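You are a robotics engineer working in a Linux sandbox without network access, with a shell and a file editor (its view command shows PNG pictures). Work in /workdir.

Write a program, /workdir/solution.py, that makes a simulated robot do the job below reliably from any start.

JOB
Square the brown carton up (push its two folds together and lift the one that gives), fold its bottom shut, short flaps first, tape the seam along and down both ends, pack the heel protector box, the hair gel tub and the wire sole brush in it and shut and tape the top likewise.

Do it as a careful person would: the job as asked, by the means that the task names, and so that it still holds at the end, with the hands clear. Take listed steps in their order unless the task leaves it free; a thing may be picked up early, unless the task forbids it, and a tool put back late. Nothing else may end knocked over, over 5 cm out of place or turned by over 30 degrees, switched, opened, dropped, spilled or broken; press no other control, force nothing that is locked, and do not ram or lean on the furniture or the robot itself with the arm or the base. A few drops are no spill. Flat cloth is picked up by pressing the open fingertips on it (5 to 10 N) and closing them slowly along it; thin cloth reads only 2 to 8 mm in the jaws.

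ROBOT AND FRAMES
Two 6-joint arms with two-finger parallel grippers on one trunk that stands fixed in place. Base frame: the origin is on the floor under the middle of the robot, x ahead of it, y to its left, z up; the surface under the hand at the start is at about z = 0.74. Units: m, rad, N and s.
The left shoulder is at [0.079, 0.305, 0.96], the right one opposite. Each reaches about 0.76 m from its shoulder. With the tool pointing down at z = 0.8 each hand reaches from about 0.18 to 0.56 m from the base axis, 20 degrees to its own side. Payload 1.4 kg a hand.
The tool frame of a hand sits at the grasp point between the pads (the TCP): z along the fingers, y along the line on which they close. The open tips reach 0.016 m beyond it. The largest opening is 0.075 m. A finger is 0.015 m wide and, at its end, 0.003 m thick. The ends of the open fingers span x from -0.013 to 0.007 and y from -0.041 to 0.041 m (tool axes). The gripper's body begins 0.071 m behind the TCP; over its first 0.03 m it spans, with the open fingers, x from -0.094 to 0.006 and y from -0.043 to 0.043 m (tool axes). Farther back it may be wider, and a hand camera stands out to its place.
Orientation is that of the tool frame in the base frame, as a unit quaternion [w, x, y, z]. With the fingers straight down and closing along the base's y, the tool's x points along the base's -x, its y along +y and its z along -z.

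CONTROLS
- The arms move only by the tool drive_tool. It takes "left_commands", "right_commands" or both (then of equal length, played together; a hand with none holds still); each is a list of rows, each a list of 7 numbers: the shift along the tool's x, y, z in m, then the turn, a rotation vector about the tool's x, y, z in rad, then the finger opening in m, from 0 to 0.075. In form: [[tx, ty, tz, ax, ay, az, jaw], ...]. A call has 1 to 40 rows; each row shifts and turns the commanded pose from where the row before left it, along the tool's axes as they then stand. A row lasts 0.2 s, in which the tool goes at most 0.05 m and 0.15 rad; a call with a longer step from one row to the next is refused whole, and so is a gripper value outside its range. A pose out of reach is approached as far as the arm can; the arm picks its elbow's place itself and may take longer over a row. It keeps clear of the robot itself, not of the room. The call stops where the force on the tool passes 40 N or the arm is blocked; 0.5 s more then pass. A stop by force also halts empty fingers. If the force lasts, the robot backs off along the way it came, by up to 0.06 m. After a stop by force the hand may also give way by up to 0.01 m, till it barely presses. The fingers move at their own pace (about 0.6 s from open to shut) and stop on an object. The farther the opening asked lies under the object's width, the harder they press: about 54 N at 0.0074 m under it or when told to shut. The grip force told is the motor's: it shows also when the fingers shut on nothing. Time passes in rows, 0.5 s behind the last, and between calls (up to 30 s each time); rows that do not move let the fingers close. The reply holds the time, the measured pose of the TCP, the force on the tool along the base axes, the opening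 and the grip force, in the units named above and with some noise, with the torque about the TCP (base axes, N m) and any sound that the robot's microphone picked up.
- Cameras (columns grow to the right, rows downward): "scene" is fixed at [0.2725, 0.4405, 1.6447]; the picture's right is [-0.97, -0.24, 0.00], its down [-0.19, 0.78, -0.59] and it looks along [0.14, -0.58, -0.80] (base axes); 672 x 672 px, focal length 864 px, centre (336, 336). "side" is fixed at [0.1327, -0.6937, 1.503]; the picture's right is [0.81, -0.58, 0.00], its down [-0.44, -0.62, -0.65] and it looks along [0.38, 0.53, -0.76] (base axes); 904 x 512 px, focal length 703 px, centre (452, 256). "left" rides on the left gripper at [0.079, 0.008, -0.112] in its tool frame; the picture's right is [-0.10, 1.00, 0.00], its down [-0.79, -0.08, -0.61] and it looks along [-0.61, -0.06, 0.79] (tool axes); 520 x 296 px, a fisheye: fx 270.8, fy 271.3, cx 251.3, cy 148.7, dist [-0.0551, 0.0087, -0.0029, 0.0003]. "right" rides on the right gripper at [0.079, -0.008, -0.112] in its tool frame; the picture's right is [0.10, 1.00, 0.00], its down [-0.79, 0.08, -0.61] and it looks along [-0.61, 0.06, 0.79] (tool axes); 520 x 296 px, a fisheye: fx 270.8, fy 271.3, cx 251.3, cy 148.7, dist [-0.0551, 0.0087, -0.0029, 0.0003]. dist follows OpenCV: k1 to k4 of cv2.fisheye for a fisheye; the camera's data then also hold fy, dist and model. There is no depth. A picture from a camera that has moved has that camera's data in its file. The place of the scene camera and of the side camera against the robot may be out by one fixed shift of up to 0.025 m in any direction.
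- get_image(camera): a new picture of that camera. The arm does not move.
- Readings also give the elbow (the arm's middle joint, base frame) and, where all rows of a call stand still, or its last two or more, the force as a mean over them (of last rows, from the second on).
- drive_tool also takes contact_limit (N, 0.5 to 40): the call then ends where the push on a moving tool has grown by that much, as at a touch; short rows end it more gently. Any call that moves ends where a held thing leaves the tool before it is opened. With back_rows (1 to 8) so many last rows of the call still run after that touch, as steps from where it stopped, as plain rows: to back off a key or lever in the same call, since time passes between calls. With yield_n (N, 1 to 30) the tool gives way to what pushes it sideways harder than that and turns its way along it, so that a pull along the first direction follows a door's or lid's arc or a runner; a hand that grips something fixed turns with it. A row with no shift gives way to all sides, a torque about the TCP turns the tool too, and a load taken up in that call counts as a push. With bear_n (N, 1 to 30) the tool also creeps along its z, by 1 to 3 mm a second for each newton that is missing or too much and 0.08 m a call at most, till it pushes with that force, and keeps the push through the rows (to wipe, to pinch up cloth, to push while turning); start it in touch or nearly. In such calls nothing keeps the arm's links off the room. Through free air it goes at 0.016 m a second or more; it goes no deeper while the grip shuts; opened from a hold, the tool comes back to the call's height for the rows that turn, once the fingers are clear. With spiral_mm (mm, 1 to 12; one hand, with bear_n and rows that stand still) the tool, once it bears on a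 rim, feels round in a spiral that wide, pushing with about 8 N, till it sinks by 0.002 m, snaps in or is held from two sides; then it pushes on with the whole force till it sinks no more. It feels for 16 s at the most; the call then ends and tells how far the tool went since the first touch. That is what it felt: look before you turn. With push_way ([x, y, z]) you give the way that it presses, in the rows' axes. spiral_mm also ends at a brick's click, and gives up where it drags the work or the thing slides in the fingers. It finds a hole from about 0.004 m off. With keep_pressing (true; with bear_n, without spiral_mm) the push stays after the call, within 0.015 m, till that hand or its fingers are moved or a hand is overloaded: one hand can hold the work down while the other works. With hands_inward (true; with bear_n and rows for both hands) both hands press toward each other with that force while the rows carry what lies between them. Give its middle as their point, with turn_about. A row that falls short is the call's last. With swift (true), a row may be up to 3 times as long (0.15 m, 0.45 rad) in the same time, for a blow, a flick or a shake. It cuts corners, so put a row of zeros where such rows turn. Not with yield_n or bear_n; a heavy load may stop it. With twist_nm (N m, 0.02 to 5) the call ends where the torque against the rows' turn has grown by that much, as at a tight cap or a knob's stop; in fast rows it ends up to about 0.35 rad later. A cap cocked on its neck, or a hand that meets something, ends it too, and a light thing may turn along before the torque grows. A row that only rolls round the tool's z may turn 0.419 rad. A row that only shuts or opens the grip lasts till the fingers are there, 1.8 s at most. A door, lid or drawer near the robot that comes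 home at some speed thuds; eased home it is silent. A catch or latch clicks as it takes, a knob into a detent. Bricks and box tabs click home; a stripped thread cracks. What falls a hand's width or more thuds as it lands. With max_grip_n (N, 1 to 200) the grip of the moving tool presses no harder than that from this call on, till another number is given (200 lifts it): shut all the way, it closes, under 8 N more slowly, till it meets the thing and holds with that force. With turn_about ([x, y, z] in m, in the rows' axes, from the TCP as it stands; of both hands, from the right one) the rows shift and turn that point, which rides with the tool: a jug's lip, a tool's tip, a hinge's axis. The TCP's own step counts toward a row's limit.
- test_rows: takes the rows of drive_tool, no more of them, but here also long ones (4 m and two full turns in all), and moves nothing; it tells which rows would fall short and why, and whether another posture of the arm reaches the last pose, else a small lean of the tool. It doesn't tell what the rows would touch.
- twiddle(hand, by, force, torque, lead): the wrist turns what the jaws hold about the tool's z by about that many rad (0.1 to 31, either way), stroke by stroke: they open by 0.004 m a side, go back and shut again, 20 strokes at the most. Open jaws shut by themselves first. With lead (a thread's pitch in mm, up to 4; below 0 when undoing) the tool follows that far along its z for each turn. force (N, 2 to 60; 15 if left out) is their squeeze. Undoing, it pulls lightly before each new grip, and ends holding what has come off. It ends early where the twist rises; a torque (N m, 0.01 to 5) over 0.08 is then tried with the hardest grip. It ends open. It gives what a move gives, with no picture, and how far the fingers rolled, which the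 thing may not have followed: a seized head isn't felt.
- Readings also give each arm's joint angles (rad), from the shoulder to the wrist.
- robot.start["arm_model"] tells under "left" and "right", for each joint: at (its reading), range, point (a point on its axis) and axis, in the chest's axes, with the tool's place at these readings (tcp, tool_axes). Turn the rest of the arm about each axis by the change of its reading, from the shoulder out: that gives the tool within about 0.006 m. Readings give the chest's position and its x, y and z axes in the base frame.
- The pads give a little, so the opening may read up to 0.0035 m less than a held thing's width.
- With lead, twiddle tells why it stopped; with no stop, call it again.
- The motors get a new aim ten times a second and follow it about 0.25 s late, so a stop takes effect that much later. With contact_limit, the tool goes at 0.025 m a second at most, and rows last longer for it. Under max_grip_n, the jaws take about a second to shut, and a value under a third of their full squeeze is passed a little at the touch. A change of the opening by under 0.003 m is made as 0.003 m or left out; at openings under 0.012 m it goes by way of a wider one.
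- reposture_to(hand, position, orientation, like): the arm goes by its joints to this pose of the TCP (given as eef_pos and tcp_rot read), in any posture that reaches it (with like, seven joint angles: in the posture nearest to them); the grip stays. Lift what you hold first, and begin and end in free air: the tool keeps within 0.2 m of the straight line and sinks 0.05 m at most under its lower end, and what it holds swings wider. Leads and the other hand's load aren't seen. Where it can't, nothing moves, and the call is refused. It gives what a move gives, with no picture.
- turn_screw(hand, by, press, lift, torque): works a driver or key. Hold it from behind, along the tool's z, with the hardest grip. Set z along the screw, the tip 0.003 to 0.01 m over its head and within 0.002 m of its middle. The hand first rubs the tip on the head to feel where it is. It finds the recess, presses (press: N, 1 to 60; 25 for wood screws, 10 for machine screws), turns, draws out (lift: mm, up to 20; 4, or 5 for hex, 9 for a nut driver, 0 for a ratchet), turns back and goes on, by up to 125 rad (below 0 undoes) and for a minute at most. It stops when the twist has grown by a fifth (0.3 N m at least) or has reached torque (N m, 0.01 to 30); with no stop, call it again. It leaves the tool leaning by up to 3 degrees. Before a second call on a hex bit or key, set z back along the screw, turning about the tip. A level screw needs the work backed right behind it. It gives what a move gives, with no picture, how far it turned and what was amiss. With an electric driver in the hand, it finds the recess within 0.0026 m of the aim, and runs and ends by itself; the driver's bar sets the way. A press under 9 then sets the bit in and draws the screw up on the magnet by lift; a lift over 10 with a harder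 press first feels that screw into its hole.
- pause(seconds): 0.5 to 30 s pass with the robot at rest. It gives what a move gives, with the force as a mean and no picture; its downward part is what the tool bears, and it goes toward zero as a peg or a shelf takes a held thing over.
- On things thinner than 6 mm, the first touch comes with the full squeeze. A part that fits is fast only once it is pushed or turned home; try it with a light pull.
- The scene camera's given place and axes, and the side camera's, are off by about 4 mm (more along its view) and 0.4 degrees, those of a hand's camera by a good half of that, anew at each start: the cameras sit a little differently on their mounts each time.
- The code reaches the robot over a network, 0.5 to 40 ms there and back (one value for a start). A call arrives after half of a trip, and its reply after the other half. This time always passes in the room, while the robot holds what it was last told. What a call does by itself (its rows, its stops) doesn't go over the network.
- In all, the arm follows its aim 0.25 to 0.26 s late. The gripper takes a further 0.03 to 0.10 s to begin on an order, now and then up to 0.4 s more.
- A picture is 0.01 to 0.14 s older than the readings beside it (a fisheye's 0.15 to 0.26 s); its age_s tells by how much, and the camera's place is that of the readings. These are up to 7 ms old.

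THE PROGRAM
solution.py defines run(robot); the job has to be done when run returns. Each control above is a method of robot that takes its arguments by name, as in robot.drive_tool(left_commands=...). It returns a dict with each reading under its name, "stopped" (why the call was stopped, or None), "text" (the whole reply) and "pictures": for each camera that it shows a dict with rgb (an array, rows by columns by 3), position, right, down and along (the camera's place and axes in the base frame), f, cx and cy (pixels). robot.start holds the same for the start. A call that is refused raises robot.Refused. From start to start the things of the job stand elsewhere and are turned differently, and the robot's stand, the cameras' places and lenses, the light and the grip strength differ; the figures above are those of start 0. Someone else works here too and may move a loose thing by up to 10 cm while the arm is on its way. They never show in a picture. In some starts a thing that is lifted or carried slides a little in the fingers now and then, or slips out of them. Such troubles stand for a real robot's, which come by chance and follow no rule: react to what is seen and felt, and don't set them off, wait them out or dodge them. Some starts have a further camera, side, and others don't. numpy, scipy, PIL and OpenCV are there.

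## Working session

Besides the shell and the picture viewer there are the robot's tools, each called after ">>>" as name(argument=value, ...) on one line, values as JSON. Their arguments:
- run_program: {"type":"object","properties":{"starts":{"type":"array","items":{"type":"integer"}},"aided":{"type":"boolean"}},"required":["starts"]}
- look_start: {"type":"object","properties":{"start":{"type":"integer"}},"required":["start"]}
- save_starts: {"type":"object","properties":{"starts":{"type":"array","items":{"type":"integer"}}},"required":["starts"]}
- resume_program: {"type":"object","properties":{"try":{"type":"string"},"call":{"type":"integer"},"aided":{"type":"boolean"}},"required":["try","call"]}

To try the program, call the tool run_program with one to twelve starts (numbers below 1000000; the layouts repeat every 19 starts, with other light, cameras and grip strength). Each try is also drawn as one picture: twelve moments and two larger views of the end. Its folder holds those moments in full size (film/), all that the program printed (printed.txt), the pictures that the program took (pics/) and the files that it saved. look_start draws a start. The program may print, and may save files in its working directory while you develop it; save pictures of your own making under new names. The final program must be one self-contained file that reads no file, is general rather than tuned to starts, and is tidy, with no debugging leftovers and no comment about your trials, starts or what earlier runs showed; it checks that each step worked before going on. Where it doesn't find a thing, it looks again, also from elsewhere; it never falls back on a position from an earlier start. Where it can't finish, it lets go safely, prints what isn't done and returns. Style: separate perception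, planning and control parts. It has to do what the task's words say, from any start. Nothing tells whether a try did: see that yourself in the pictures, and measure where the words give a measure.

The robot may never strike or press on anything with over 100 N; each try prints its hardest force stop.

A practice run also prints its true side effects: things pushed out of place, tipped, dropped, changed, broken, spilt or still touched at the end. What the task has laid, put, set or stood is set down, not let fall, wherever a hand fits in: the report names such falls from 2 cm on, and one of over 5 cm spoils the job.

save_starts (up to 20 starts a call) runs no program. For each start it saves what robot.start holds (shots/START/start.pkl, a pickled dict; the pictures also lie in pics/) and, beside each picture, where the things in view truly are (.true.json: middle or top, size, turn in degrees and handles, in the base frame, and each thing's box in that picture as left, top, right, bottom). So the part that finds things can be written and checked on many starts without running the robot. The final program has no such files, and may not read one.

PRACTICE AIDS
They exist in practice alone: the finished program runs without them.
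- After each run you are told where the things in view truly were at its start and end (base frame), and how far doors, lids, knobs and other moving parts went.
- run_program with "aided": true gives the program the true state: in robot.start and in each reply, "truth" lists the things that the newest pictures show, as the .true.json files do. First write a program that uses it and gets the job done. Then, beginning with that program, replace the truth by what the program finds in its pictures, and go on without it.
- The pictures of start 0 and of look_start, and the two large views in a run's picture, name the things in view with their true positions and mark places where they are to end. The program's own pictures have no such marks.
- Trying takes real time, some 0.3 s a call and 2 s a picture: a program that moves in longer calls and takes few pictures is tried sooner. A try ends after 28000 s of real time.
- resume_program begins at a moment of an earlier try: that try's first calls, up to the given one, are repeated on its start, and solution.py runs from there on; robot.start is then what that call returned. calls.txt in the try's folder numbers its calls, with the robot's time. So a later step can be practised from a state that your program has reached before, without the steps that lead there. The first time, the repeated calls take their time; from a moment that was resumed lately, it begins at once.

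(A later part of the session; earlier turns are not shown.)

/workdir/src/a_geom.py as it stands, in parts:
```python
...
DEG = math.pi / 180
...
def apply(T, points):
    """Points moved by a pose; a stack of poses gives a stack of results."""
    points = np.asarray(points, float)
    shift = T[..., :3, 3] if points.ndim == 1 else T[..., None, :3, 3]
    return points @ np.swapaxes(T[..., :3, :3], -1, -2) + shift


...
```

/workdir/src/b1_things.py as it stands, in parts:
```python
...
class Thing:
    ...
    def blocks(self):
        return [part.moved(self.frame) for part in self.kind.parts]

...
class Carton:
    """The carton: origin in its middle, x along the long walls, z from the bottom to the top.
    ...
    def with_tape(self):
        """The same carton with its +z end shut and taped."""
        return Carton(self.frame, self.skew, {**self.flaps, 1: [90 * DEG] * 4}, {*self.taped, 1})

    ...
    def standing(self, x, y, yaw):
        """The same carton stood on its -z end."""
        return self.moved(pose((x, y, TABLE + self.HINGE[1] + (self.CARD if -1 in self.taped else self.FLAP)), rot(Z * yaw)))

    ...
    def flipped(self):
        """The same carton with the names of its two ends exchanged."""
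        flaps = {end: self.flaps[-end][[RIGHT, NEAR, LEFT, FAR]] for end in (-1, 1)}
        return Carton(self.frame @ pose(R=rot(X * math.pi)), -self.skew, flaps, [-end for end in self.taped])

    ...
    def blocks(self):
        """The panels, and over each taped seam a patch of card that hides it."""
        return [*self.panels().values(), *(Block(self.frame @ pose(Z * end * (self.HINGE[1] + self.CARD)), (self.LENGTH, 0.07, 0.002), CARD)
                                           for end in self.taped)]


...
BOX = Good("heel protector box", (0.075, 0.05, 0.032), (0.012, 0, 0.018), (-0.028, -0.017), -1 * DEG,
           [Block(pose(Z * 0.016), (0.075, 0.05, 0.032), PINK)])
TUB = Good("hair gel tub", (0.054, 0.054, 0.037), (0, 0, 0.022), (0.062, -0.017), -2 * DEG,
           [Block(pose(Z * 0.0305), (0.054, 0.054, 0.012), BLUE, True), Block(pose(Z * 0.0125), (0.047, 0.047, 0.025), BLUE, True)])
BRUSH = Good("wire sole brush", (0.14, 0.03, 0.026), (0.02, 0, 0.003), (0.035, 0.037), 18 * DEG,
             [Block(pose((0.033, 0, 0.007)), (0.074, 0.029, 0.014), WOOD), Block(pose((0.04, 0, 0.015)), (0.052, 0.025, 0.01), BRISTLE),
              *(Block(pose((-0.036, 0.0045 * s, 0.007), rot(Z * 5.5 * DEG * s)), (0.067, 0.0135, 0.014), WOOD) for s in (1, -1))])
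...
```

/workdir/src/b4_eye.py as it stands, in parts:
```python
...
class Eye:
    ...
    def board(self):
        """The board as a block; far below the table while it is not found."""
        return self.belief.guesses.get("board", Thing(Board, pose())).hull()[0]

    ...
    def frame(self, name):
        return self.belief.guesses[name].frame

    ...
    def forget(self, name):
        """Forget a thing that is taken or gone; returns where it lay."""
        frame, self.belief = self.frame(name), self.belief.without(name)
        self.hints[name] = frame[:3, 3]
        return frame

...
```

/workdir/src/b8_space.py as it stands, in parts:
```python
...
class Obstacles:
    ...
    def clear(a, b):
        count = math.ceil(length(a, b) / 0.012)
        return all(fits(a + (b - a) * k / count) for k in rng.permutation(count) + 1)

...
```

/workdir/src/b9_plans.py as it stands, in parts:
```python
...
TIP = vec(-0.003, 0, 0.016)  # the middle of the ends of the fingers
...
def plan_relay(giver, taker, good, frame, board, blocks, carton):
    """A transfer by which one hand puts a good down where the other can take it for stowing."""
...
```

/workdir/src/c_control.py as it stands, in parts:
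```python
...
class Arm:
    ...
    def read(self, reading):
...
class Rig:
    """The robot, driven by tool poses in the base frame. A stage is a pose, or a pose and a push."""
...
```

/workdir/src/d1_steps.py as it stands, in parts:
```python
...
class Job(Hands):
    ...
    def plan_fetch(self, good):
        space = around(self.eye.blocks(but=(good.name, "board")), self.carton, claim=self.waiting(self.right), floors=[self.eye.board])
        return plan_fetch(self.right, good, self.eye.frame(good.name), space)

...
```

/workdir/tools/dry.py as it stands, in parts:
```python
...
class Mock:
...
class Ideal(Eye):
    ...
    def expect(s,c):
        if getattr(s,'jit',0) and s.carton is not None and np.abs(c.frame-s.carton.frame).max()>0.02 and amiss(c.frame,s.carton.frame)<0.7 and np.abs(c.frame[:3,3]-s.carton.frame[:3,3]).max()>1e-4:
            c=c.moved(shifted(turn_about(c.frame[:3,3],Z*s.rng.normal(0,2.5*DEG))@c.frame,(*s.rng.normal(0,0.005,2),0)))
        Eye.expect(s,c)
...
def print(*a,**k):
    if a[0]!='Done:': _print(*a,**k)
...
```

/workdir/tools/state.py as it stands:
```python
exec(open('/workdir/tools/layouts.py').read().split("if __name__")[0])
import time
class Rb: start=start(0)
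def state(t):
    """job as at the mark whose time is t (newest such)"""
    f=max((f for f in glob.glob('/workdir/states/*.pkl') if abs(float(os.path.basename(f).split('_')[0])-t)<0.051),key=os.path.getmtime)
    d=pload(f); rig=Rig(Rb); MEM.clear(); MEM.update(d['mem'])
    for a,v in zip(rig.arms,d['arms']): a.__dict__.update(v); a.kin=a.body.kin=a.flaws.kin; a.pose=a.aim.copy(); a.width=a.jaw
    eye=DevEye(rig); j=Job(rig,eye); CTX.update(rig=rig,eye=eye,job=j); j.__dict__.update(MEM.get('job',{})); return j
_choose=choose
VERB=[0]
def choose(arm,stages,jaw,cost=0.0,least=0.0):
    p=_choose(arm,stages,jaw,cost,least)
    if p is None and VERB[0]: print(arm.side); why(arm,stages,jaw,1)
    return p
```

```bash
cd /workdir && sed -n 1,223p src/dbg.py | cut -c1-260
```

```text
# ---- development helpers
import pickle, sys, os, json
np.set_printoptions(precision=4, suppress=True, linewidth=200)
MEM={}
Carton.taped=()
import builtins
def print(*a,**k):
    if os.path.exists('/workdir/tools') and os.getcwd()=='/workdir': return builtins.print(*a,**k)
    with open('dev.txt','a') as f: builtins.print(*a,**k,file=f)
import io
class _P(pickle.Pickler):
    def persistent_id(s,o): return o.__name__ if isinstance(o,type) and globals().get(o.__name__) is o and o.__module__==__name__ else None
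    def reducer_override(s,o):
        if type(o).__module__==__name__ and not isinstance(o,type) and hasattr(o,'__dict__') and not callable(o): return (object.__new__,(type(o),),o.__dict__)
        return NotImplemented
class _U(pickle.Unpickler):
    def persistent_load(s,n): return globals()[n]
def pdump(o,f):
    with open(f,'wb') as h: _P(h).dump(o)
def pload(f):
    with open(f,'rb') as h: return _U(h).load()
def _key(r):
    return '/workdir/states/'+'_'.join(str(v) for v in [r['time_s'],*r['left_eef_pos'],*r['right_eef_pos']])+'.pkl'
def mark(rig,tag=''):
    """remember the bookkeeping so that a try can be resumed here"""
    rig.rest(); MEM['n']=rig.robot.n
    pdump(dict(arms=[{k:v for k,v in a.__dict__.items() if k not in ('kin','body','pose','force','moment','width','q','reading','stance')} for a in rig.arms],mem=MEM),_key(rig.reply))
    print(f"<{tag}t{rig.reply['time_s']} c{rig.robot.n}>",end=' ')
class Counter:
    def __init__(s,r): s._r=r; s.n=0; s.start=r.start; s.Refused=r.Refused; s.truths={}
    def __getattr__(s,k):
        f=getattr(s._r,k)
        def g(**kw):
            s.n+=1
            r=f(**kw)
            if k=='get_image': s.truths[kw['camera']]=things(r)
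            return r
        return g
def get_rig(robot):
    robot=Counter(robot)
    rig=Rig(robot, robot.start.get('arm_model') or pickle.load(open('/workdir/shots/0/start.pkl','rb'))['arm_model'])
    r=robot.start; now=np.array([r['time_s'],*r['left_eef_pos'],*r['right_eef_pos']])
    cand=sorted((np.linalg.norm((np.array(f[:-4].split('_'),float)-now)*([0.002]+[1]*6)),-os.path.getmtime('/workdir/states/'+f),f) for f in os.listdir('/workdir/states'))
    if r['time_s']>0: print('resume at',now,'nearest',cand[0][0])
    if r['time_s']>0 and cand[0][0]<0.03:
        d=pload('/workdir/states/'+cand[0][2])
        if 'arms' in d:
            for a,v in zip(rig.arms,d['arms']): a.__dict__.update(v); a.kin=a.body.kin=a.flaws.kin; a.read(r)
        else:
            for a,t,j in zip(rig.arms,d['told'],d['jaw']): a.told=t; a.aim=t; a.jaw=j
        MEM.update(d['mem']); robot.n=MEM.get('n',0)
    return rig
def tip_pose(p,R):
    return pose(np.array(p)-0.016*R[:,2],R)
def flat_frame(th):
    c=th['brown carton']
    return pose([c['centre'][0],c['centre'][1],0.74],rot(Z*c['yaw']*DEG))
def things(reply):
    t=reply.get('truth')
    if t is None: return {}
    if isinstance(t,dict): t=t.get('things',t)
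    return {x['name']:x for x in t}
def tr(rig, names=None):
    th=things(rig.reply)
    out=[]
    c=th.get('brown carton')
    w=th.get('brown carton left wall') or th.get('brown carton right wall')
    if w and w['now']>60: out.append(box_str(th))
    elif c: out.append(f"C{c['centre']} y{c['yaw']:.0f} t{c['tilt']}".replace(', ',' '))
    g=lambda n: f"{th['brown carton '+n]['now']:.0f}" if 'brown carton '+n in th else '?'
    if th:
        out.append('W '+g('left wall')+' '+g('right wall'))
        for e in ('bottom','top'): out.append(e[0]+' '+' '.join(g(f'{s} {e} flap') for s in ('left','right','front','back')))
    for n in names or []:
        if n in th: out.append(f"{n.split()[-1]} {th[n]['centre']} y{th[n]['yaw']} t{th[n].get('tilt')}".replace(', ',' '))
    return '|'.join(out)
def I(v,k=1): return '('+' '.join(f'{x*k:.0f}' for x in v)+')'
def st(rig, tag, arms=None, names=None):
    s=f"[{tag}] "
    for a in (rig.arms if arms is None else arms):
        d=a.pose[:3,3]-a.aim[:3,3]
        s+=f"{a.side[0].upper()}{I(a.pose[:3,3],1000)} lag{I(d,1000)} F{I(a.force)} "
    extra=''
    print(s+tr(rig,names), ('STOP '+str(rig.reply['stopped'])[:80]) if rig.reply.get('stopped') else '', extra or '')
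_n=[0]
def snap(rig, tag, *cams):
    for c in cams:
        r=rig.robot.get_image(camera=c)
        if 'truth' in r: rig.reply=dict(rig.reply, truth=r['truth'])
        p=r['pictures'][c]
        _n[0]+=1
        cv2.imwrite(f"s{_n[0]:03d}_{tag}_{c}.png", p['rgb'][:,:,::-1])
        pickle.dump(dict(pic=p, truth=things(r), q={a.side:a.q for a in rig.arms}, pose={a.side:a.pose for a in rig.arms}), open(f"s{_n[0]:03d}_{tag}_{c}.pkl",'wb'))

LOG=[]
_follow=Rig.follow
def _logged(self,*a,**k):
    for arm,p in a[0].items():
        m=min(arm.flaws.nominal.margin(arm.loaded(*(s if isinstance(s,tuple) else (s,NO_FORCE)))) for s in p)
        if m<0.01: print('!!MARGIN',arm.side,round(m,3))
    r=_follow(self,*a,**k)
    extra=[l for l in self.reply['text'].split('\n') if not l.startswith(('time_s','left_','right_','chest','left joints allow','right joints allow')) and 'stops so far' not in l]
    extra=[l for l in extra if l.strip()!='heard: rip']
    if extra: print('  <'+' | '.join(extra).replace('heard: ','').replace('; the commanded pose is now the measured one','').replace('stopped in ','')[:150]+'>',end='')
    LOG.append(dict(t=self.reply['time_s'],stop=r,truth=things(self.reply),**{x.side:dict(told=x.told.copy(),aim=x.aim.copy(),text=self.reply['text'],pose=x.pose.copy(),q=x.q.copy(),F=x.force.copy(),M=x.moment.copy(),w=x.width) for x in self.arms}))
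    with open('log.pkl','ab') as f: pickle.dump(LOG[-1],f)
    return r
Rig.follow=_logged
def load_log(d):
    out=[]
    with open(d+'/log.pkl','rb') as f:
        while True:
            try: out.append(pickle.load(f))
            except EOFError: return out

def true_carton(th,nan=False):
    NAMES={0:'right',1:'front',2:'left',3:'back'}
    g=lambda n: th.get('brown carton'+n)
    w=g(' left wall') or g(' right wall')
    ang=w['now'] if w else 180-g(' back wall')['now'] if g(' back wall') else None
    if ang is None: return None
    c=Carton(np.eye(4),(ang-90)*DEG); A=[];B=[]
    for s,n in NAMES.items():
        t=g('' if n=='front' else f' {n} wall')
        if t: A.append(apply(c.wall(s),[0,0.0018,0])); B.append(t['centre'])
        for e,en in ((-1,'bottom'),(1,'top')):
            t=g(f' {n} {en} flap')
            if t: A.append(c.flap(s,e)[:3,3]); B.append(t['pivot']); c.flaps[e][s]=t['now']*DEG
            elif nan: c.flaps[e][s]=np.nan
    A=np.array(A);B=np.array(B)
    if len(A)<3 or np.linalg.svd(A-A.mean(0))[1][1]<0.03: return None
    R=Rotation.align_vectors(B-B.mean(0),A-A.mean(0))[0].as_matrix()
    c.frame=pose(B.mean(0)-R@A.mean(0),R)
    return c
def box_str(th):
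    c=true_carton(th)
    return '?' if c is None else f"box{I(c.frame[:3,3],1000)} yaw{yaw_of(c.frame)/DEG:.0f} up{I(c.frame[:3,2],100)}"
def true_blocks(th, carton=True, skip=()):
    out=[]
    for n,t in th.items():
        if 'size' in t and 'centre' in t and not n.startswith('brown') and n not in skip:
            out.append(Block(pose(t['centre'],rot(Z*t['yaw']*DEG)),t['size']))
    if carton and true_carton(th): out+=list(true_carton(th).panels().values())
    return out
def see(rig,cams=('scene','side')):
    """merge what the fixed cameras truly show into MEM['th']"""
    th={k:v for k,v in MEM.get('th',{}).items() if not k.startswith('brown')}
    for c in cams:
        try: th.update(things(rig.robot.get_image(camera=c)))
        except rig.robot.Refused: pass
    MEM['th']=th; rig.reply=dict(rig.reply,truth=list(th.values()))
    return th
def why(arm,stages,jaw,k=3):
    """which stage, ball and block bind the best reachable candidates"""
    m=np.min([arm.margin(s.poses,s.push) for s in stages],0); ok=np.flatnonzero(m>0.05)
    if not len(ok): print('no reach; best',m.max(),[round(float(arm.margin(s.poses,s.push).max()),2) for s in stages]); return
    B=[arm.body.balls(arm.kin.joints(s.poses[ok]),arm.held(jaw)) for s in stages]
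    room=np.array([s.space.room(arm.body,arm.held(jaw),*arm.give(s.poses[ok],s.push)) for s in stages])
    for j in np.argsort(-room.min(0))[:k]:
        i=room[:,j].argmin(); d=stages[i].space.distances(B[i][j][2:]); w=np.unravel_index(d.argmin(),d.shape)
        print(' z',I(stages[i].poses[ok[j]][:3,2],100),'x',I(stages[i].poses[ok[j]][:3,0],100),'rooms',I(room[:,j],1000),'ball,block',int(w[0]),int(w[1]),I([d.min()],1000))

def named_like(c,R):
    z180=lambda c: c.reversed()
    return max((c,c.flipped(),z180(c),z180(c.flipped())),key=lambda k:np.trace(k.frame[:3,:3].T@R))
def true_sheet(th):
    F=flat_frame(th); return Carton.lying(F[0,3],F[1,3],yaw_of(F),88*DEG)
def cs(c): return f"c{I(c.frame[:3,3],1000)} yaw{yaw_of(c.frame)/DEG:.0f} z{I(c.frame[:3,2],100)} sk{c.skew/DEG:.0f} +{I(c.flaps[1]/DEG)} -{I(c.flaps[-1]/DEG)}"

NAMES={'gun':'red tape gun','board':'goods board',**{g.name:g.name for g in GOODS}}
def true_frame(th,name):
    t=th.get(NAMES[name])
    return t and pose(t['centre']-Z*t['size'][2]/2*(name!='gun'),rot(Z*t['yaw']*DEG))
def carton_error(c,th):
    t=true_carton(th,True)
    if t is None: return None,None
    t=named_like(t,c.frame[:3,:3])
    return t,np.concatenate([(c.frame[:3,3]-t.frame[:3,3])*1000,[gap(c.frame,t.frame)[1]/DEG,(c.skew-t.skew)/DEG],np.nan_to_num(c.flaps[1]-t.flaps[1])/DEG])
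def errors(eye,th,every=False):
    s=''
    for n in (TUB.name,'board'):
        if eye.knows(n) and true_frame(th,n) is not None and eye.fit.support(n)[0]>0.4: CTX['gauge']=(eye.frame(n)-true_frame(th,n))[:3,3]*(1,1,0)
    g=CTX.get('gauge',np.zeros(3))
    for n,t in eye.belief.things().items():
        t=t.moved(shifted(t.frame,-g))
        sup=eye.fit.support(n); tag=f"[{sup[0]:.2f} {sup[1]}]"
        if n=='carton':
            T,e=carton_error(t,th)
            if T is not None and (every or np.abs(e[:3]).max()>3.5 or e[3]>2 or abs(e[4])>3 or np.abs(e[5:]).max()>7): s+=f" C{I(e[:3])}{e[3]:.0f} sk{e[4]:.0f} {I(e[5:])}"+tag
        elif true_frame(th,n) is not None:
            T=true_frame(th,n); d=t.frame[:3,3]-T[:3,3]; a=wrap(2*(yaw_of(t.frame)-yaw_of(T)))/2/DEG if 'tub' not in n else 0
            if every or (np.abs(d).max()>(0.009 if n=='gun' else 0.005) or abs(a)>4) and sup[1]: s+=f" {n.split()[-1]}{I(d,1000)}{a:.0f}"+tag
    return s.replace('-0','0')
class DevEye(Eye):
    """the real eye, with records and a comparison with the truth"""
    def __init__(s,rig):
        if 'eye' in MEM: s.rig=rig; s.fit=None; s.__dict__.update(MEM['eye'])
        else: Eye.__init__(s,rig)
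    def save(s): MEM['eye']={k:v for k,v in s.__dict__.items() if k not in ('rig','fit')}
    def digest(s,views,sought=(),held=None):
        th={}
        for v in views: th.update(s.rig.robot.truths.get(v.name,{}))
        import inspect
        rec=dict(t=s.rig.reply['time_s'],step=[x.function for x in inspect.stack(0)[2:6]],prior=s.belief,last_seen=s.last_seen,kinds=dict(s.kinds),sought=list(sought),held=held,truth=th,views=[],tools={a.side:a.pose for a in s.rig.arms})
        for v in views:
            w=copy.copy(v); w.rgb=cv2.imencode('.png',v.rgb.astype(np.uint8))[1]; w.free=cv2.imencode('.png',v.free)[1]; rec['views'].append(w)
        with open('sights.pkl','ab') as f: _P(f).dump(rec)
        Eye.digest(s,views,sought,held); s.th=th
        e=errors(s,th)
        if e: print(f"  EYE@{rec['t']:.0f}"+e)
        if th: s.rig.reply=dict(s.rig.reply,truth=list(th.values()))

CTX={}
def DBG(*a): print(*a)
def MARK():
    j=CTX['job']; MEM['job']={k:v for k,v in j.__dict__.items() if k in ('homes','surveyed','torn','squeezes','stowed','places','sealed')}
    if not j.loads and MEM.get('at')!=(CTX['rig'].robot.n,MEM.get('k')): CTX['eye'].save(); MEM['at']=(CTX['rig'].robot.n+1,MEM.get('k')); mark(CTX['rig'])
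def SKIP(): return MEM.get('k',0)
def PASSED():
    MEM['k']=SKIP()+1
    if SKIP()>=CTX.get('upto',99): raise SystemExit
```

```bash
cd /workdir && cat src/b1_things.py | sed -n 150,272p && cat > tmp/t83.py <<'E'
exec(open('/workdir/tools/dry.py').read().split("if __name__=='__main__':\n  for i")[0])
for i in (7,26,45,83):
    r=Mock(7); rig=Rig(r); eye=Ideal(rig,i); eye.jit=0; eye.moves=0; MEM.clear(); j=Job(rig,eye); CTX.update(rig=rig,eye=eye,job=j)
    eye.forget(BOX.name); eye.forget(TUB.name)
    c=Carton(np.eye(4)).with_tape().flipped().standing(0.47,-0.22,-55*DEG); eye.expect(c)
    good=BRUSH
    print(I(eye.frame(good.name)[:3,3],1000), I(eye.board.frame[:3,3],1000), bool(j.plan_fetch(good)))
    for arm in rig.arms:
        t0=time.time(); p=plan_relay(arm,rig.right,good,eye.frame(good.name),eye.board,eye.blocks(but=(good.name,'board')),c)
        print(arm.side,p and (I(apply(p[4][0],TIP),1000),arm.note),round(time.time()-t0,1))
E
python3 tmp/t83.py
```

```text
    def facing(self, yaw):
        """The same standing carton with its sides so named that its x is nearest to a yaw."""
        return self.reversed() if math.cos(yaw_of(self.frame) - yaw) < 0 else self

    def named_like(self, other):
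        """The same carton with its ends and sides named as those of another that face the same ways, if both stand."""
        if not (self.upright and other.upright):
            return self
        return (self.flipped() if self.frame[2, 2] * other.frame[2, 2] < 0 else self).facing(yaw_of(other.frame))

    @property
    def foot(self):
        """Of a lying carton: x, y and yaw of the wall that it lies on."""
        return (*self.wall(NEAR)[:2, 3], yaw_of(self.frame))

    def span(self, side):
        return self.LENGTH if side % 2 else self.WIDTH

    def wall(self, side, end=1):
        """A wall's frame: origin in the middle of its inner face, y outward, z toward that end."""
        sin, cos = math.sin(self.skew), math.cos(self.skew)
        sign = 1 if side < 2 else -1
        x, y, out_x, out_y = sign * (vec(sin * self.WIDTH / 2, cos * self.WIDTH / 2, 0, 1) if side % 2 else vec(self.LENGTH / 2, 0, cos, -sin))
        return self.frame @ vec([end * out_y, out_x, 0, x], [-end * out_x, out_y, 0, y], [0, 0, end, 0], [0, 0, 0, 1])

    def flap(self, side, end, angle=None):
        """A flap's frame: origin in the middle of its hinge, y outward, z toward its free edge."""
        angle = self.flaps[end][side] if angle is None else angle
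        sin, cos = math.sin(angle), math.cos(angle)
        return self.wall(side, end) @ vec([1, 0, 0, 0], [0, cos, -sin, 0], [0, sin, cos, self.HINGE[side % 2]], [0, 0, 0, 1])

    def panels(self):
        """The walls (side, 0) and the flaps (side, end) as blocks."""
        out = {}
        for side in range(4):
            out[side, 0] = Block(self.wall(side) @ pose(Y * self.CARD / 2),
                                 (self.span(side), self.CARD, 2 * self.HINGE[side % 2]), CARD)
            for end in (-1, 1):
                out[side, end] = Block(self.flap(side, end) @ pose((0, self.CARD / 2, self.FLAP / 2)),
                                       (self.span(side) - 0.005, self.CARD, self.FLAP), CARD)
        return out

    def blocks(self):
        """The panels, and over each taped seam a patch of card that hides it."""
        return [*self.panels().values(), *(Block(self.frame @ pose(Z * end * (self.HINGE[1] + self.CARD)), (self.LENGTH, 0.07, 0.002), CARD)
                                           for end in self.taped)]


class Gun:
    """The tape gun as it lies on its side: origin in its middle, x to its nose, z up. It tapes toward its -y."""

    name, level, fallen = "gun", TABLE + 0.029, False
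    jaw, girth, squeeze, weight, heavy_at = 0.075, 0.022, FULL_GRIP, 3.6, vec(0.015, 0, 0)
    ROLLER, RADIUS = vec(0.1415, -0.0505, 0), 0.012
    balls = np.array([(x, -0.0177, 0, 0.015) for x in (-0.145, -0.12, -0.095, -0.07)]
                     + [(0.034 + 0.032 * math.cos(a), 0.008 + 0.032 * math.sin(a), 0, 0.029) for a in np.arange(8) * math.pi / 4]
                     + [(0.1, -0.035, 0, 0.028), (0.135, -0.045, 0, 0.026), (-0.02, -0.01, -0.007, 0.022)])
    parts = [Block(pose((-0.0905, -0.0177, 0)), (0.127, 0.022, 0.032), RED), Block(pose(ROLLER), (0.023, 0.023, 0.05), PLAIN, True),
             Block(pose((0.034, 0.008, 0)), (0.11, 0.11, 0.048), TAPE, True), Block(pose((0.034, 0.008, 0.001)), (0.076, 0.076, 0.048), RED, True),
             Block(pose((0.105, -0.0075, 0), rot(Z * -65 * DEG)), (0.09, 0.001, 0.048), TAPE)]
    hull = [Block(pose((-0.09, -0.0177, -0.007)), (0.13, 0.024, 0.044)), Block(pose((0.034, 0.008, 0)), (0.11, 0.11, 0.058)),
            Block(pose((0.11, -0.035, 0)), (0.09, 0.056, 0.058))]
    # The hand can take it in the first ways where it lies, but can tape with it only in the last.
    CARRYING = np.array([pose((-0.062, -0.0177, 0), rot(X * lean * DEG) @ hand(0, pitch * DEG))
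                         for pitch in (-16, -8, 0, 10, 20, 30) for lean in (0, -7, 7, -14, 14)])
    TAPING = pose([(-0.048, -0.0177, -0.002)], rot(-Y * 15 * DEG) @ hand(math.pi))


class FlippedGun(Gun):
    """The tape gun as it may lie after a fall, with its side plate up. It is gripped so lightly that it can swing."""

    level, fallen, squeeze, heavy_at = TABLE + 0.026, True, 12, vec(-0.098, 0.0177, 0)
    parts, hull = ([part.moved(pose(R=rot(X * math.pi))) for part in these] for these in (Gun.parts, Gun.hull))
    parts += [Block(pose((x, y, 0.028), rot(Z * yaw * DEG)), (length, width, 0.002)) for x, y, yaw, length, width in (
        (0.0105, 0.0055, 0, 0.103, 0.059), (0.029, 0.0255, 5, 0.135, 0.03), (0.098, 0.016, 42, 0.108, 0.014),
        (0.071, 0.01, 42, 0.06, 0.04), (0.105, 0.038, 15, 0.05, 0.02))]


class Board:
    """What the goods lie on."""

    name, level, fallen = "board", TABLE, False
    parts = hull = [Block(pose(Z * 0.004), (0.17, 0.22, 0.008), SLATE)]


class Good:
    """A thing to be packed: origin in the middle of its underside, x along its length.

    The fingertips take it at grip. In the carton they set it down at slot, with the hand leaning so far to the near side.
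    """

    level, squeeze, weight, heavy_at = TABLE + 0.004, 12, 0.5, vec(0, 0, 0.01)

    def __init__(self, name, size, grip, slot, lean, parts, fallen=False):
        self.name, self.size, self.grip, self.slot, self.lean = name, vec(*size), vec(*grip), vec(*slot), lean
        self.parts, self.hull, self.fallen = parts, [Block(pose(Z * size[2] / 2), size)], fallen
        ways = 24 if math.isclose(size[0], size[1]) else 2
        self.alike = pose(R=rot(np.outer(np.arange(ways) * 2 * math.pi / ways, Z)))  # turns that leave its outline the same
        self.girth, self.jaw = size[1], min(0.075, size[1] + 0.026)
        reach = (size[0] - size[1]) / 2
        self.balls = np.array([(x, 0, size[2] / 2, 0.6 * max(size[1:])) for x in np.linspace(-reach, reach, 5)])

    def rolled(self, degrees):
        """The same good after a fall, in which it has rolled about its length. Where it is taller, it is gripped farther from its middle."""
        turn = rot(X * degrees * DEG)
        size = np.abs(turn) @ self.size
        motion = pose(Z * size[2] / 2, turn) @ pose(-Z * self.size[2] / 2)
        grip = self.grip * (size[2] / self.size[2], 1, 1)
        return Good(self.name, size, grip, self.slot, self.lean, [part.moved(motion) for part in self.parts], True)


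# Nothing tall may lie at the left end of the carton, where a flap is bent far in.
BOX = Good("heel protector box", (0.075, 0.05, 0.032), (0.012, 0, 0.018), (-0.028, -0.017), -1 * DEG,
           [Block(pose(Z * 0.016), (0.075, 0.05, 0.032), PINK)])
TUB = Good("hair gel tub", (0.054, 0.054, 0.037), (0, 0, 0.022), (0.062, -0.017), -2 * DEG,
           [Block(pose(Z * 0.0305), (0.054, 0.054, 0.012), BLUE, True), Block(pose(Z * 0.0125), (0.047, 0.047, 0.025), BLUE, True)])
BRUSH = Good("wire sole brush", (0.14, 0.03, 0.026), (0.02, 0, 0.003), (0.035, 0.037), 18 * DEG,
             [Block(pose((0.033, 0, 0.007)), (0.074, 0.029, 0.014), WOOD), Block(pose((0.04, 0, 0.015)), (0.052, 0.025, 0.01), BRISTLE),
              *(Block(pose((-0.036, 0.0045 * s, 0.007), rot(Z * 5.5 * DEG * s)), (0.067, 0.0135, 0.014), WOOD) for s in (1, -1))])
GOODS = (BOX, TUB, BRUSH)
FALLEN = {good.name: [good.rolled(degrees) for degrees in ways] for good, ways in zip(GOODS, ((0, 90), (0, 90, 180), (0, 90, 180, 270)))}
FALLEN[Gun.name] = [Gun, FlippedGun]
(389 157 744) (0 0 4) False
left ('(430 60 743)', (0.41, 0.044, 0.0472)) 0.4
right ('(430 40 743)', (0.42, 0.0148, 0.0418)) 0.3
(389 157 744) (0 0 4) False
left ('(410 40 743)', (0.57, 0.0409, 0.0472)) 0.3
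right ('(370 20 743)', (0.39, 0.0151, 0.0418)) 0.2
(389 157 744) (0 0 4) False
left ('(370 20 743)', (0.54, 0.0299, 0.0472)) 0.2
right ('(370 0 743)', (0.3, 0.0406, 0.0418)) 0.2
(389 157 744) (0 0 4) False
left ('(390 40 743)', (0.49, 0.044, 0.0472)) 0.4
right ('(370 60 743)', (0.16, 0.0462, 0.0462)) 0.3
```

```bash
cd /workdir && sed -i 's/^    good=BRUSH/    good=BRUSH; Eye.set_down(eye,Board,pose((0.403,0.076,TABLE),rot(Z*9*DEG))); eye._put_on_support(good.name)/' tmp/t83.py && python3 tmp/t83.py; cat src/b0_camera.py; cat src/b2_sight.py | sed -n 60,131p
```

```text
(389 157 748) (403 76 744) False
left ('(410 40 751)', (0.39, 0.0436, 0.0477)) 0.2
right ('(410 40 751)', (0.33, 0.0152, 0.0414)) 0.2
(389 157 748) (403 76 744) False
left ('(390 40 751)', (0.59, 0.0436, 0.0477)) 0.1
right ('(390 80 751)', (0.42, 0.0144, 0.0414)) 0.2
(389 157 748) (403 76 744) False
left ('(370 60 751)', (0.59, 0.0436, 0.0477)) 0.1
right ('(390 40 751)', (0.27, 0.0414, 0.0414)) 0.1
(389 157 748) (403 76 744) False
left ('(390 40 751)', (0.46, 0.0436, 0.0477)) 0.2
right ('(390 40 751)', (0.31, 0.0399, 0.0478)) 0.2


# =============================================================================
# Perception
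# =============================================================================

class View:
    """One picture with the camera that took it."""

    def __init__(self, picture, name, stance=None):
        self.name, self.stance = name, stance  # a hand's camera comes with the stance of its arm
        self.rgb = np.asarray(picture["rgb"], np.float32)
        self.height, self.width = self.rgb.shape[:2]
        turn = np.column_stack([picture["right"], picture["down"], picture["along"]])
        self.pose = self.told = pose(picture["position"], Rotation.from_matrix(turn).as_matrix())
        self.focal = vec(picture["f"], picture.get("fy", picture["f"]))
        self.centre = vec(picture["cx"], picture["cy"]) - 0.5
        self.dist = np.array(picture["dist"]) if picture.get("model") == "fisheye" else None
        self.free = np.ones((self.height, self.width), np.uint8)  # where neither the hand nor the rim of the lens is seen
        self.balls = np.zeros((0, 4))  # the arms, as far as they may stand in the way
        if self.dist is not None:
            v, u = np.indices(self.free.shape)
            self.free[np.hypot(u - self.centre[0], v - self.centre[1]) > 268] = 0

    def mask_hand(self, tool, jaw):
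        """Leave out what the hand that carries the camera hides."""
        finger = vec([0.008, -0.003, 0.021], [0.008, 0.007, 0.021], [-0.04, -0.003, -0.02], [0.008, 0.028, -0.048],
                     [0.008, 0.028, -0.071], [0.008, -0.003, -0.071]) + Y * jaw / 2
        body = vec([0.006, 0.046, -0.067], [0.006, -0.046, -0.067], [0.02, 0.046, -0.1], [0.02, -0.046, -0.1])
        for corners in (finger, finger * (1, -1, 1), body):
            points = np.linspace(corners[:, None], corners[None], 5).reshape(-1, 3)
            cv2.fillConvexPoly(self.free, cv2.convexHull(np.int32(self.project(apply(tool, points)))), 0)

    @property
    def place(self):
        return self.pose[:3, 3]

    def _bent(self, angle):
        a2 = angle * angle
        k = self.dist
        return angle * (1 + a2 * (k[0] + a2 * (k[1] + a2 * (k[2] + a2 * k[3]))))

    def project(self, points):
        p = (np.asarray(points, float) - self.place) @ self.pose[:3, :3]
        if self.dist is None:
            return p[..., :2] / np.maximum(p[..., 2:], 1e-6) * self.focal + self.centre
        r = np.maximum(np.linalg.norm(p[..., :2], axis=-1, keepdims=True), 1e-9)
        angle = np.minimum(np.arctan2(r, p[..., 2:]), 1.7)
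        return p[..., :2] / r * self._bent(angle) * self.focal + self.centre

    def rays(self, pixels):
        d = (np.asarray(pixels, float) - self.centre) / self.focal
        if self.dist is None:
            p = np.concatenate([d, np.ones_like(d[..., :1])], -1)
            p /= np.linalg.norm(p, axis=-1, keepdims=True)
        else:
            r = np.maximum(np.linalg.norm(d, axis=-1, keepdims=True), 1e-9)
            angle = r.copy()
            for _ in range(8):
                angle = angle + (r - self._bent(angle))
            p = np.concatenate([d / r * np.sin(angle), np.cos(angle)], -1)
        return p @ self.pose[:3, :3].T

    def clear(self, pixels):
        """Whether pixels are well inside of the picture and not masked."""
        u, v = np.moveaxis(np.clip(pixels + 0.5, 0, (self.width - 1, self.height - 1)).astype(int), -1, 0)
        return (self.free[v, u] > 0) & (np.minimum(u, v) > 2) & (u < self.width - 3) & (v < self.height - 3)

    def shows(self, points):
        """Whether points are in the picture and not behind an arm."""
        sight, to_balls = points - self.place, self.balls[:, :3] - self.place
        far = np.linalg.norm(sight, axis=-1, keepdims=True)
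        along = np.clip(sight / far @ to_balls.T, 0, far)
        misses = (to_balls * to_balls).sum(1) - 2 * along * (sight / far @ to_balls.T) + along * along
        return self.clear(self.project(points)) & (sight @ self.pose[:3, 2] > 0.02) & (misses > self.balls[:, 3] ** 2).all(-1)

    def colours(self, pixels):
        """The colours at a two-dimensional array of pixels."""
        pixels = np.clip(pixels, -9, 4000).astype(np.float32)
        return cv2.remap(self.rgb, pixels[..., 0], pixels[..., 1], cv2.INTER_LINEAR, borderMode=cv2.BORDER_REPLICATE)
        counts = np.floor(length / spacing + (np.arange(len(length)) * 0.618) % 1).astype(int)
        line = np.repeat(np.arange(len(counts)), counts)
        share = (np.arange(len(line)) - (np.cumsum(counts) - counts)[line] + 0.5) / counts[line]
        ways = ends[line, 1] - ends[line, 0]
        return owners[line], ends[line, 0] + share[:, None] * ways, unit(ways)


# For each paint: its hue, and the saturations between which it comes to be that paint.
PAINTS = np.array([(0, -9, -8), (-55, 0.08, 0.2), (-59, 0.25, 0.5), (-4, 0.3, 0.55), (24, 0.08, 0.22), (123, 0.16, 0.36),
                   (-58, 0.12, 0.28), (-10, 0.15, 0.4), (0, -9, -8)]) * (DEG, 1, 1)


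def likeness(rgb, paint):
    """From 0 to 1: how well colours go with a paint."""
    logs = np.log(rgb + 8.0)
    a, b = logs[..., 0] - logs[..., 1] - 0.03, logs[..., 2] - logs[..., 1] + 0.02
    hue, low, high = np.moveaxis(PAINTS[paint], -1, 0)
    along, across = a * np.cos(hue) + b * np.sin(hue), b * np.cos(hue) - a * np.sin(hue)
    leeway = np.where(rgb.max(-1) > 245, 0.16, 0.06) + 0.17 * np.abs(along)  # an overexposed colour is untrue
    like = np.clip((along - low) / (high - low), 0, 1) * np.exp(-0.5 * (across / leeway) ** 2)
    return np.where(paint == PLAIN, 0.7, np.where(paint == SLATE, np.exp(-0.5 * (a * a + b * b) / 0.2 ** 2), like))


class Trace:
    """Points on the edges that a view should show, each with the edges that its picture does show nearby.

    These lie at offsets (pixels) across the expected edge, and their weights tell how well they go with the paints.
    """

    SPACING, KEPT = 6, 4

    def __init__(self, view, scenery, reach):
        owners, local, ways = scenery.edges(view, self.SPACING)
        points = apply(scenery.frames[owners], local[:, None])[:, 0]
        ways = (scenery.frames[owners, :3, :3] @ ways[:, :, None])[..., 0]
        keep = view.shows(points)
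        owners, points, ways = owners[keep], points[keep], ways[keep]
        keep = scenery.cast(view.place, unit(points - view.place))[0] > np.linalg.norm(points - view.place, axis=1) - 0.0015
        owners, points, ways = owners[keep], points[keep], ways[keep]
        pixels = view.project(points)
        slopes = np.stack([view.project(points + 1e-4 * axis) - pixels for axis in np.eye(3)], -1) / 1e-4
        along = unit((slopes @ ways[:, :, None])[..., 0] + 1e-9)
        across = along[:, ::-1] * (1, -1)
        (paint_a, normal_a, a), (paint_b, normal_b, b) = (scenery.faces(view.place, view.rays(pixels + 1.1 * s * across)) for s in (-1, 1))
        stepped = ((normal_a * normal_b).sum(1) < 0.93) | (np.abs(((a - b) * normal_a).sum(1)) > 0.002)
        keep = (paint_a != paint_b) | (paint_a >= 0) & stepped
        self.owners, self.points, self.pixels, self.across = owners[keep], points[keep], pixels[keep], across[keep]
        self.slopes = (across[keep, None] @ slopes[keep])[:, 0]  # pixels across the edge for each metre that a point moves
        self.offsets, self.weights = self._search(view, along[keep], paint_a[keep, None], paint_b[keep, None], reach)

    def _search(self, view, along, paint_a, paint_b, reach):
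        if not len(along):
            return np.zeros((2, 0, self.KEPT))
        steps = np.arange(-reach - 3, reach + 4)
        line = self.pixels[:, None] + steps[:, None] * self.across[:, None]
        colours = sum(view.colours(line + k * along[:, None]) for k in (-1.5, 0, 1.5)) / 3
        change = np.linalg.norm(colours[:, 2:] - colours[:, :-2], axis=-1)
        before, here, after = change[:, 1:-3], change[:, 2:-2], change[:, 3:-1]
        a, b = (colours[:, :-6] + colours[:, 1:-5]) / 2, (colours[:, 6:] + colours[:, 5:-1]) / 2
        contrast = (here / (colours[:, 3:-3].mean(-1) + 30)) ** 2
        weights = contrast / (contrast + 0.09 ** 2) * ((here >= before) & (here > after)) * view.clear(line[:, 3:-3])
        likes = []
        for colour, paint, other in ((a, paint_a, paint_b), (b, paint_b, paint_a)):
            like = likeness(colour, np.where(paint >= 0, paint, np.maximum(other, 0)))
            likes.append(np.where(paint >= 0, 0.05 + 0.95 * like, np.where(np.isin(other, (PLAIN, SLATE)), 1, 1 - 0.7 * like)))
        shade = 0.8 * ((paint_a == CARD) & (paint_b == CARD))  # behind an edge of the carton it may be too dark for any colour
        weights *= np.maximum(*likes) * np.maximum(np.minimum(*likes), shade)
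        darker = np.sign(b.sum(-1) - a.sum(-1)) * ((paint_a == SLATE) * 1 - (paint_b == SLATE))
        weights *= np.where((darker < 0) & (np.minimum(paint_a, paint_b) < 0), 0.1, 1)
        offsets = steps[3:-3] + np.clip(0.5 * (after - before) / np.maximum(2 * here - before - after, 1e-6), -0.5, 0.5)
        best = np.argsort(-weights * np.exp(-0.3 * (offsets / reach) ** 2), 1)[:, :self.KEPT]
        return np.take_along_axis(offsets, best, 1), np.take_along_axis(weights, best, 1)
```

```bash
cd /workdir && cat src/a_geom.py | sed -n 95,193p; cat src/b3_belief.py | sed -n 1,120p
```

```text
    x = unit(np.cross(y, z))
    return np.stack(np.broadcast_arrays(x, np.cross(z, x), z), -1)


def hand(yaw=0.0, pitch=0.0, lean=0.0):
    """Fingers down, facing yaw; then their tips swung forward (pitch) and to the left (lean)."""
    return rot(Z * yaw) @ rot(X * lean) @ rot(-Y * pitch) @ np.diag([-1.0, 1.0, -1.0])


class Kinematics:
    """Closed-form model of one arm, with the measures that the robot tells."""

    def __init__(self, model, chest):
        used = [0, 1, 3, 4, 5, 6]
        self.at = np.array(model["at"])[used]
        self.limits = np.array(model["range"])[used]
        self.points = np.array(model["point"])[used] + chest
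        self.axes = np.array([unit(a) for a in np.array(model["axis"])[used]])
        self.twists = np.zeros((6, 4, 4))
        self.twists[:, :3, :3] = np.cross(np.eye(3), self.axes[:, None])
        self.twists[:, :3, 3] = np.cross(self.points, self.axes)
        self.home = pose(np.array(model["tcp"]) + chest,
                         Rotation.from_matrix(np.array(model["tool_axes"]).T).as_matrix())
        base, shoulder, elbow, wrist, _, roll = self.points
        along = self.home[:3, 2]
        centre = roll + along * ((self.points[4] - roll) @ along)
        self.centre = apply(inverse(self.home), centre)
        self.base = base
        self.shoulder = (np.linalg.norm((shoulder - base)[:2]), shoulder[2])
        self.links = [np.linalg.norm(b - a) for a, b in ((shoulder, elbow), (elbow, wrist), (wrist, centre))]
        self.signs, self.zero, self.stand = np.ones(6), np.zeros(6), np.eye(4)
        angles = self._angles(self.home)[0]
        for i in range(6):
            moved = self.forward(self.at + 0.05 * np.eye(6)[i])
            self.signs[i] = np.sign(self._angles(moved)[0][i] - angles[i])
        self.zero = self.at - self.signs * angles

    def mended(self, stand, offsets):
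        """The model of the same arm moved as a whole, and with joints that are turned farther than they read."""
        other = copy.copy(self)
        other.stand, other.at, other.zero = stand, self.at - offsets, self.zero - offsets
        return other

    def frames(self, q):
        """The rigid motion of every link away from the posture of the model."""
        turns = (q - self.at)[..., None, None]
        steps = np.eye(4) + np.sin(turns) * self.twists + (1 - np.cos(turns)) * (self.twists @ self.twists)
        steps[..., 0, :, :] = self.stand @ steps[..., 0, :, :]
        for i in range(1, 6):
            steps[..., i, :, :] = steps[..., i - 1, :, :] @ steps[..., i, :, :]
        return steps

    def forward(self, q):
        return self.frames(q)[..., -1, :, :] @ self.home

    def jacobian(self, q, point):
        """Six columns: how a point on the tool shifts (top) and the tool turns (bottom) with each joint."""
        frames = self.frames(q)
        axis = (frames[..., :3, :3] @ self.axes[:, :, None])[..., 0]
        on_axis = (frames[..., :3, :3] @ self.points[:, :, None])[..., 0] + frames[..., :3, 3]
        return np.swapaxes(np.concatenate([np.cross(axis, point[..., None, :] - on_axis), axis], -1), -1, -2)

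    def burden(self, q, cargo_at=(0, 0, 0), cargo=0.0):
        """The torque on each joint from the weight of the links and of a cargo."""
        frames, tool = self.frames(q), self.forward(q)
        weights = [(1, apply(frames[1], self.points[2]), 12), (2, apply(frames[2], self.points[3]), 5),
                   (3, apply(frames[3], self.points[4]), 4), (5, apply(tool, (-0.01, 0, -0.11)), 9), (5, apply(tool, cargo_at), cargo)]
        return -sum(self.jacobian(q, point)[2] * (np.arange(6) <= link) * weight for link, point, weight in weights)

    def _angles(self, T):
        """Angles of the links in the arm's plane, and how much stretch is left (m)."""
        T = inverse(self.stand) @ T
        centre = apply(T, self.centre) - self.base * vec(1, 1, 0)
        heading = np.arctan2(centre[..., 1], centre[..., 0])
        local = rot(-heading[..., None] * Z) @ T[..., :3, :3]
        x, z = local[..., 0], local[..., 2]
        third = np.arctan2(z[..., 0], z[..., 2]) % (2 * math.pi)
        swing = np.arcsin(np.clip(z[..., 1], -1, 1))
        normal = np.cos(third)[..., None] * X - np.sin(third)[..., None] * Z
        roll = np.arctan2((np.cross(normal, x) * z).sum(-1), (normal * x).sum(-1))
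        a, b, c = self.links
        r = np.hypot(centre[..., 0], centre[..., 1]) - self.shoulder[0] - c * np.sin(third)
        h = centre[..., 2] - self.shoulder[1] - c * np.cos(third)
        d = np.hypot(r, h)
        bend = np.arccos(np.clip((d * d - a * a - b * b) / (2 * a * b), -1, 1))
        first = np.arctan2(r, h) - np.arctan2(b * np.sin(bend), a + b * np.cos(bend))
        return np.stack([heading, first, bend, wrap(third - first - bend), swing, roll], -1), a + b - d

    def joints(self, T):
        return self.zero + self.signs * self._angles(T)[0]

    def slack(self, q):
        """How far (rad) a posture is from the nearest joint limit, or from a straight elbow."""
        return np.minimum(np.minimum(q - self.limits[:, 0], self.limits[:, 1] - q).min(-1), q[..., 2] - 0.3)

    def margin(self, T):
        """The slack at a tool pose; below 0 the pose is out of reach."""
        angles, stretch = self._angles(T)
        return np.minimum(self.slack(self.zero + self.signs * angles), 50 * stretch - 0.1)


class Flaws:
    """How far an arm and its camera truly are from what its motors read.

    The numbers are the offsets of the six joints, the error of the fingertips in a middling posture, the tilt of the
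    whole arm, how much two wrist joints sag for each N m, and a shift and a turn of the camera on the hand.
    """

    EXPECTED = np.concatenate([vec(-0.4, 0.3, 0, 0, 0, 0) * DEG, (0, 0, 0), (0, -0.015), (0.009, 0.017), np.zeros(6)])
    SPREAD = np.concatenate([vec(0.5, 0.7, 0.6, 3.5, 2.5, 2.8) * DEG, [0.003] * 3, (0.006, 0.01), (0.003, 0.005), [0.002] * 3, [0.005] * 3])

    def __init__(self, nominal, numbers=EXPECTED, middling=None):
        if middling is None:
            q = nominal.joints(pose((0.4, nominal.base[1], 0.85), hand()))
            middling = q, nominal.forward(q)[:3, 3], nominal.burden(q)
        self.nominal, self.numbers, self.middling = nominal, numbers, middling
        offsets, error, tilt, sag, camera = np.split(numbers, (6, 9, 11, 13))
        self.sag, self.camera = vec(0, 0.001, 0.0005, *sag, 0), nudged(np.eye(4), camera)
        q, place, burden = middling
        stand = pose(R=rot((*tilt, 0)))
        self.kin = nominal.mended(shifted(stand, place + error - (stand @ nominal.forward(q + offsets + self.sag * burden))[:3, 3]), offsets)

    def nudged(self, change):
        return Flaws(self.nominal, self.numbers + change, self.middling)

    def true(self, T, q, burden):
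        """Where a frame on the hand truly is, if it is read at T in a stance: the joints' angles and their burden."""
        return self.kin.forward(q + self.sag * burden) @ inverse(self.nominal.forward(q)) @ T


class Belief:
    """The best guess at each camera and each thing, by name, and one covariance for all of their numbers."""

    def __init__(self):
        self.guesses, self.spans, self.covariance = {}, {}, np.zeros((0, 0))

    def without(self, name):
        other = Belief()
        for key, guess in self.guesses.items():
            if key != name:
                other.guesses[key] = guess
                first = sum(map(len, other.spans.values()))
                other.spans[key] = first + np.arange(len(self.spans[key]))
        kept = np.concatenate([self.spans[key] for key in other.spans] + [np.zeros(0, int)])
        other.covariance = self.covariance[np.ix_(kept, kept)]
        return other

    def with_(self, name, guess, spread):
        """The belief with a fresh guess, whose numbers may be off by about so much."""
        other = self.without(name)
        other.guesses[name], other.spans[name] = guess, len(other.covariance) + np.arange(len(spread))
        other.covariance = linalg.block_diag(other.covariance, np.diag(np.square(spread)))
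        return other

    def loosened(self, name, spread):
        other = self.without(None)
        other.covariance[other.spans[name], other.spans[name]] += np.square(spread)
        return other

    def nudged(self, change):
        other = copy.copy(self)
        other.guesses = {name: guess.nudged(change[self.spans[name]]) for name, guess in self.guesses.items()}
        return other

    def pinned(self, name, number, change, doubt):
        """The belief once it is known, but for a doubt, by how much one number has to change."""
        column = self.covariance[:, self.spans[name][number]]
        gain = column / (column[self.spans[name][number]] + doubt ** 2)
        other = self.nudged(gain * change)
        other.covariance = self.covariance - np.outer(gain, column)
        return other

    def spread(self, name):
        return np.sqrt(np.diag(self.covariance)[self.spans[name]])

    def things(self):
        return {name: guess for name, guess in self.guesses.items() if name not in CAMERAS}


SIDES = ("left", "right")
CAMERAS = ("scene", "side", *SIDES)


def camera_pose(guess, view):
    return guess.frame if view.stance is None else guess.true(view.told, *view.stance) @ guess.camera


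def frames_of(thing):
    return np.array([block.frame for block in thing.blocks()])


def twists(frames, guess, count):
    """For each of the frames of a guess, six rows: how it shifts and turns about the origin with each of its numbers."""
    moves = np.stack([frames(guess.nudged(1e-5 * step)) for step in np.eye(count)], -3) @ inverse(frames(guess))[..., None, :, :]
    return np.swapaxes(moves[..., (0, 1, 2, 2, 0, 1), (3, 3, 3, 1, 2, 0)], -1, -2) / 1e-5


class Fit:
    """A belief, changed so that the edges of its things fall on the edges in some views.

    Each view gets six more numbers for the play of its camera. The change to start from may be given.
    """

    PLAY = vec(*[0.0003] * 3, *[0.0005] * 3), vec(*[0.0012] * 3, *[0.0035] * 3)  # of a fixed camera and of one on a hand

    def __init__(self, prior, views, reaches=(24, 10, 5), change=None):
        self.prior, self.views, count = prior, views, len(prior.covariance)
        plays = [np.diag(self.PLAY[view.stance is not None] ** 2) for view in views]
        root = np.linalg.cholesky(linalg.block_diag(prior.covariance, *plays) + 1e-14 * np.eye(count + 6 * len(views)))
        self.change, self.owners, self.names = np.zeros(len(root)) if change is None else change, [], []
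        surprise, information, self.found = self.change, np.eye(len(root)), np.zeros(0)
        for reach in reaches if prior.things() else ():
            slopes, offsets, weights = self._trace(reach)
            surprise, information, self.found = self._solve(slopes @ root, offsets, weights, np.linalg.solve(root, self.change), reach)
            self.change = root @ surprise
        self.belief = self.place_cameras()
        self.belief.covariance = root[:count] @ np.linalg.solve(information, root[:count].T)
        self.score = (self.found - 0.25).sum() - 0.5 * surprise @ surprise
```

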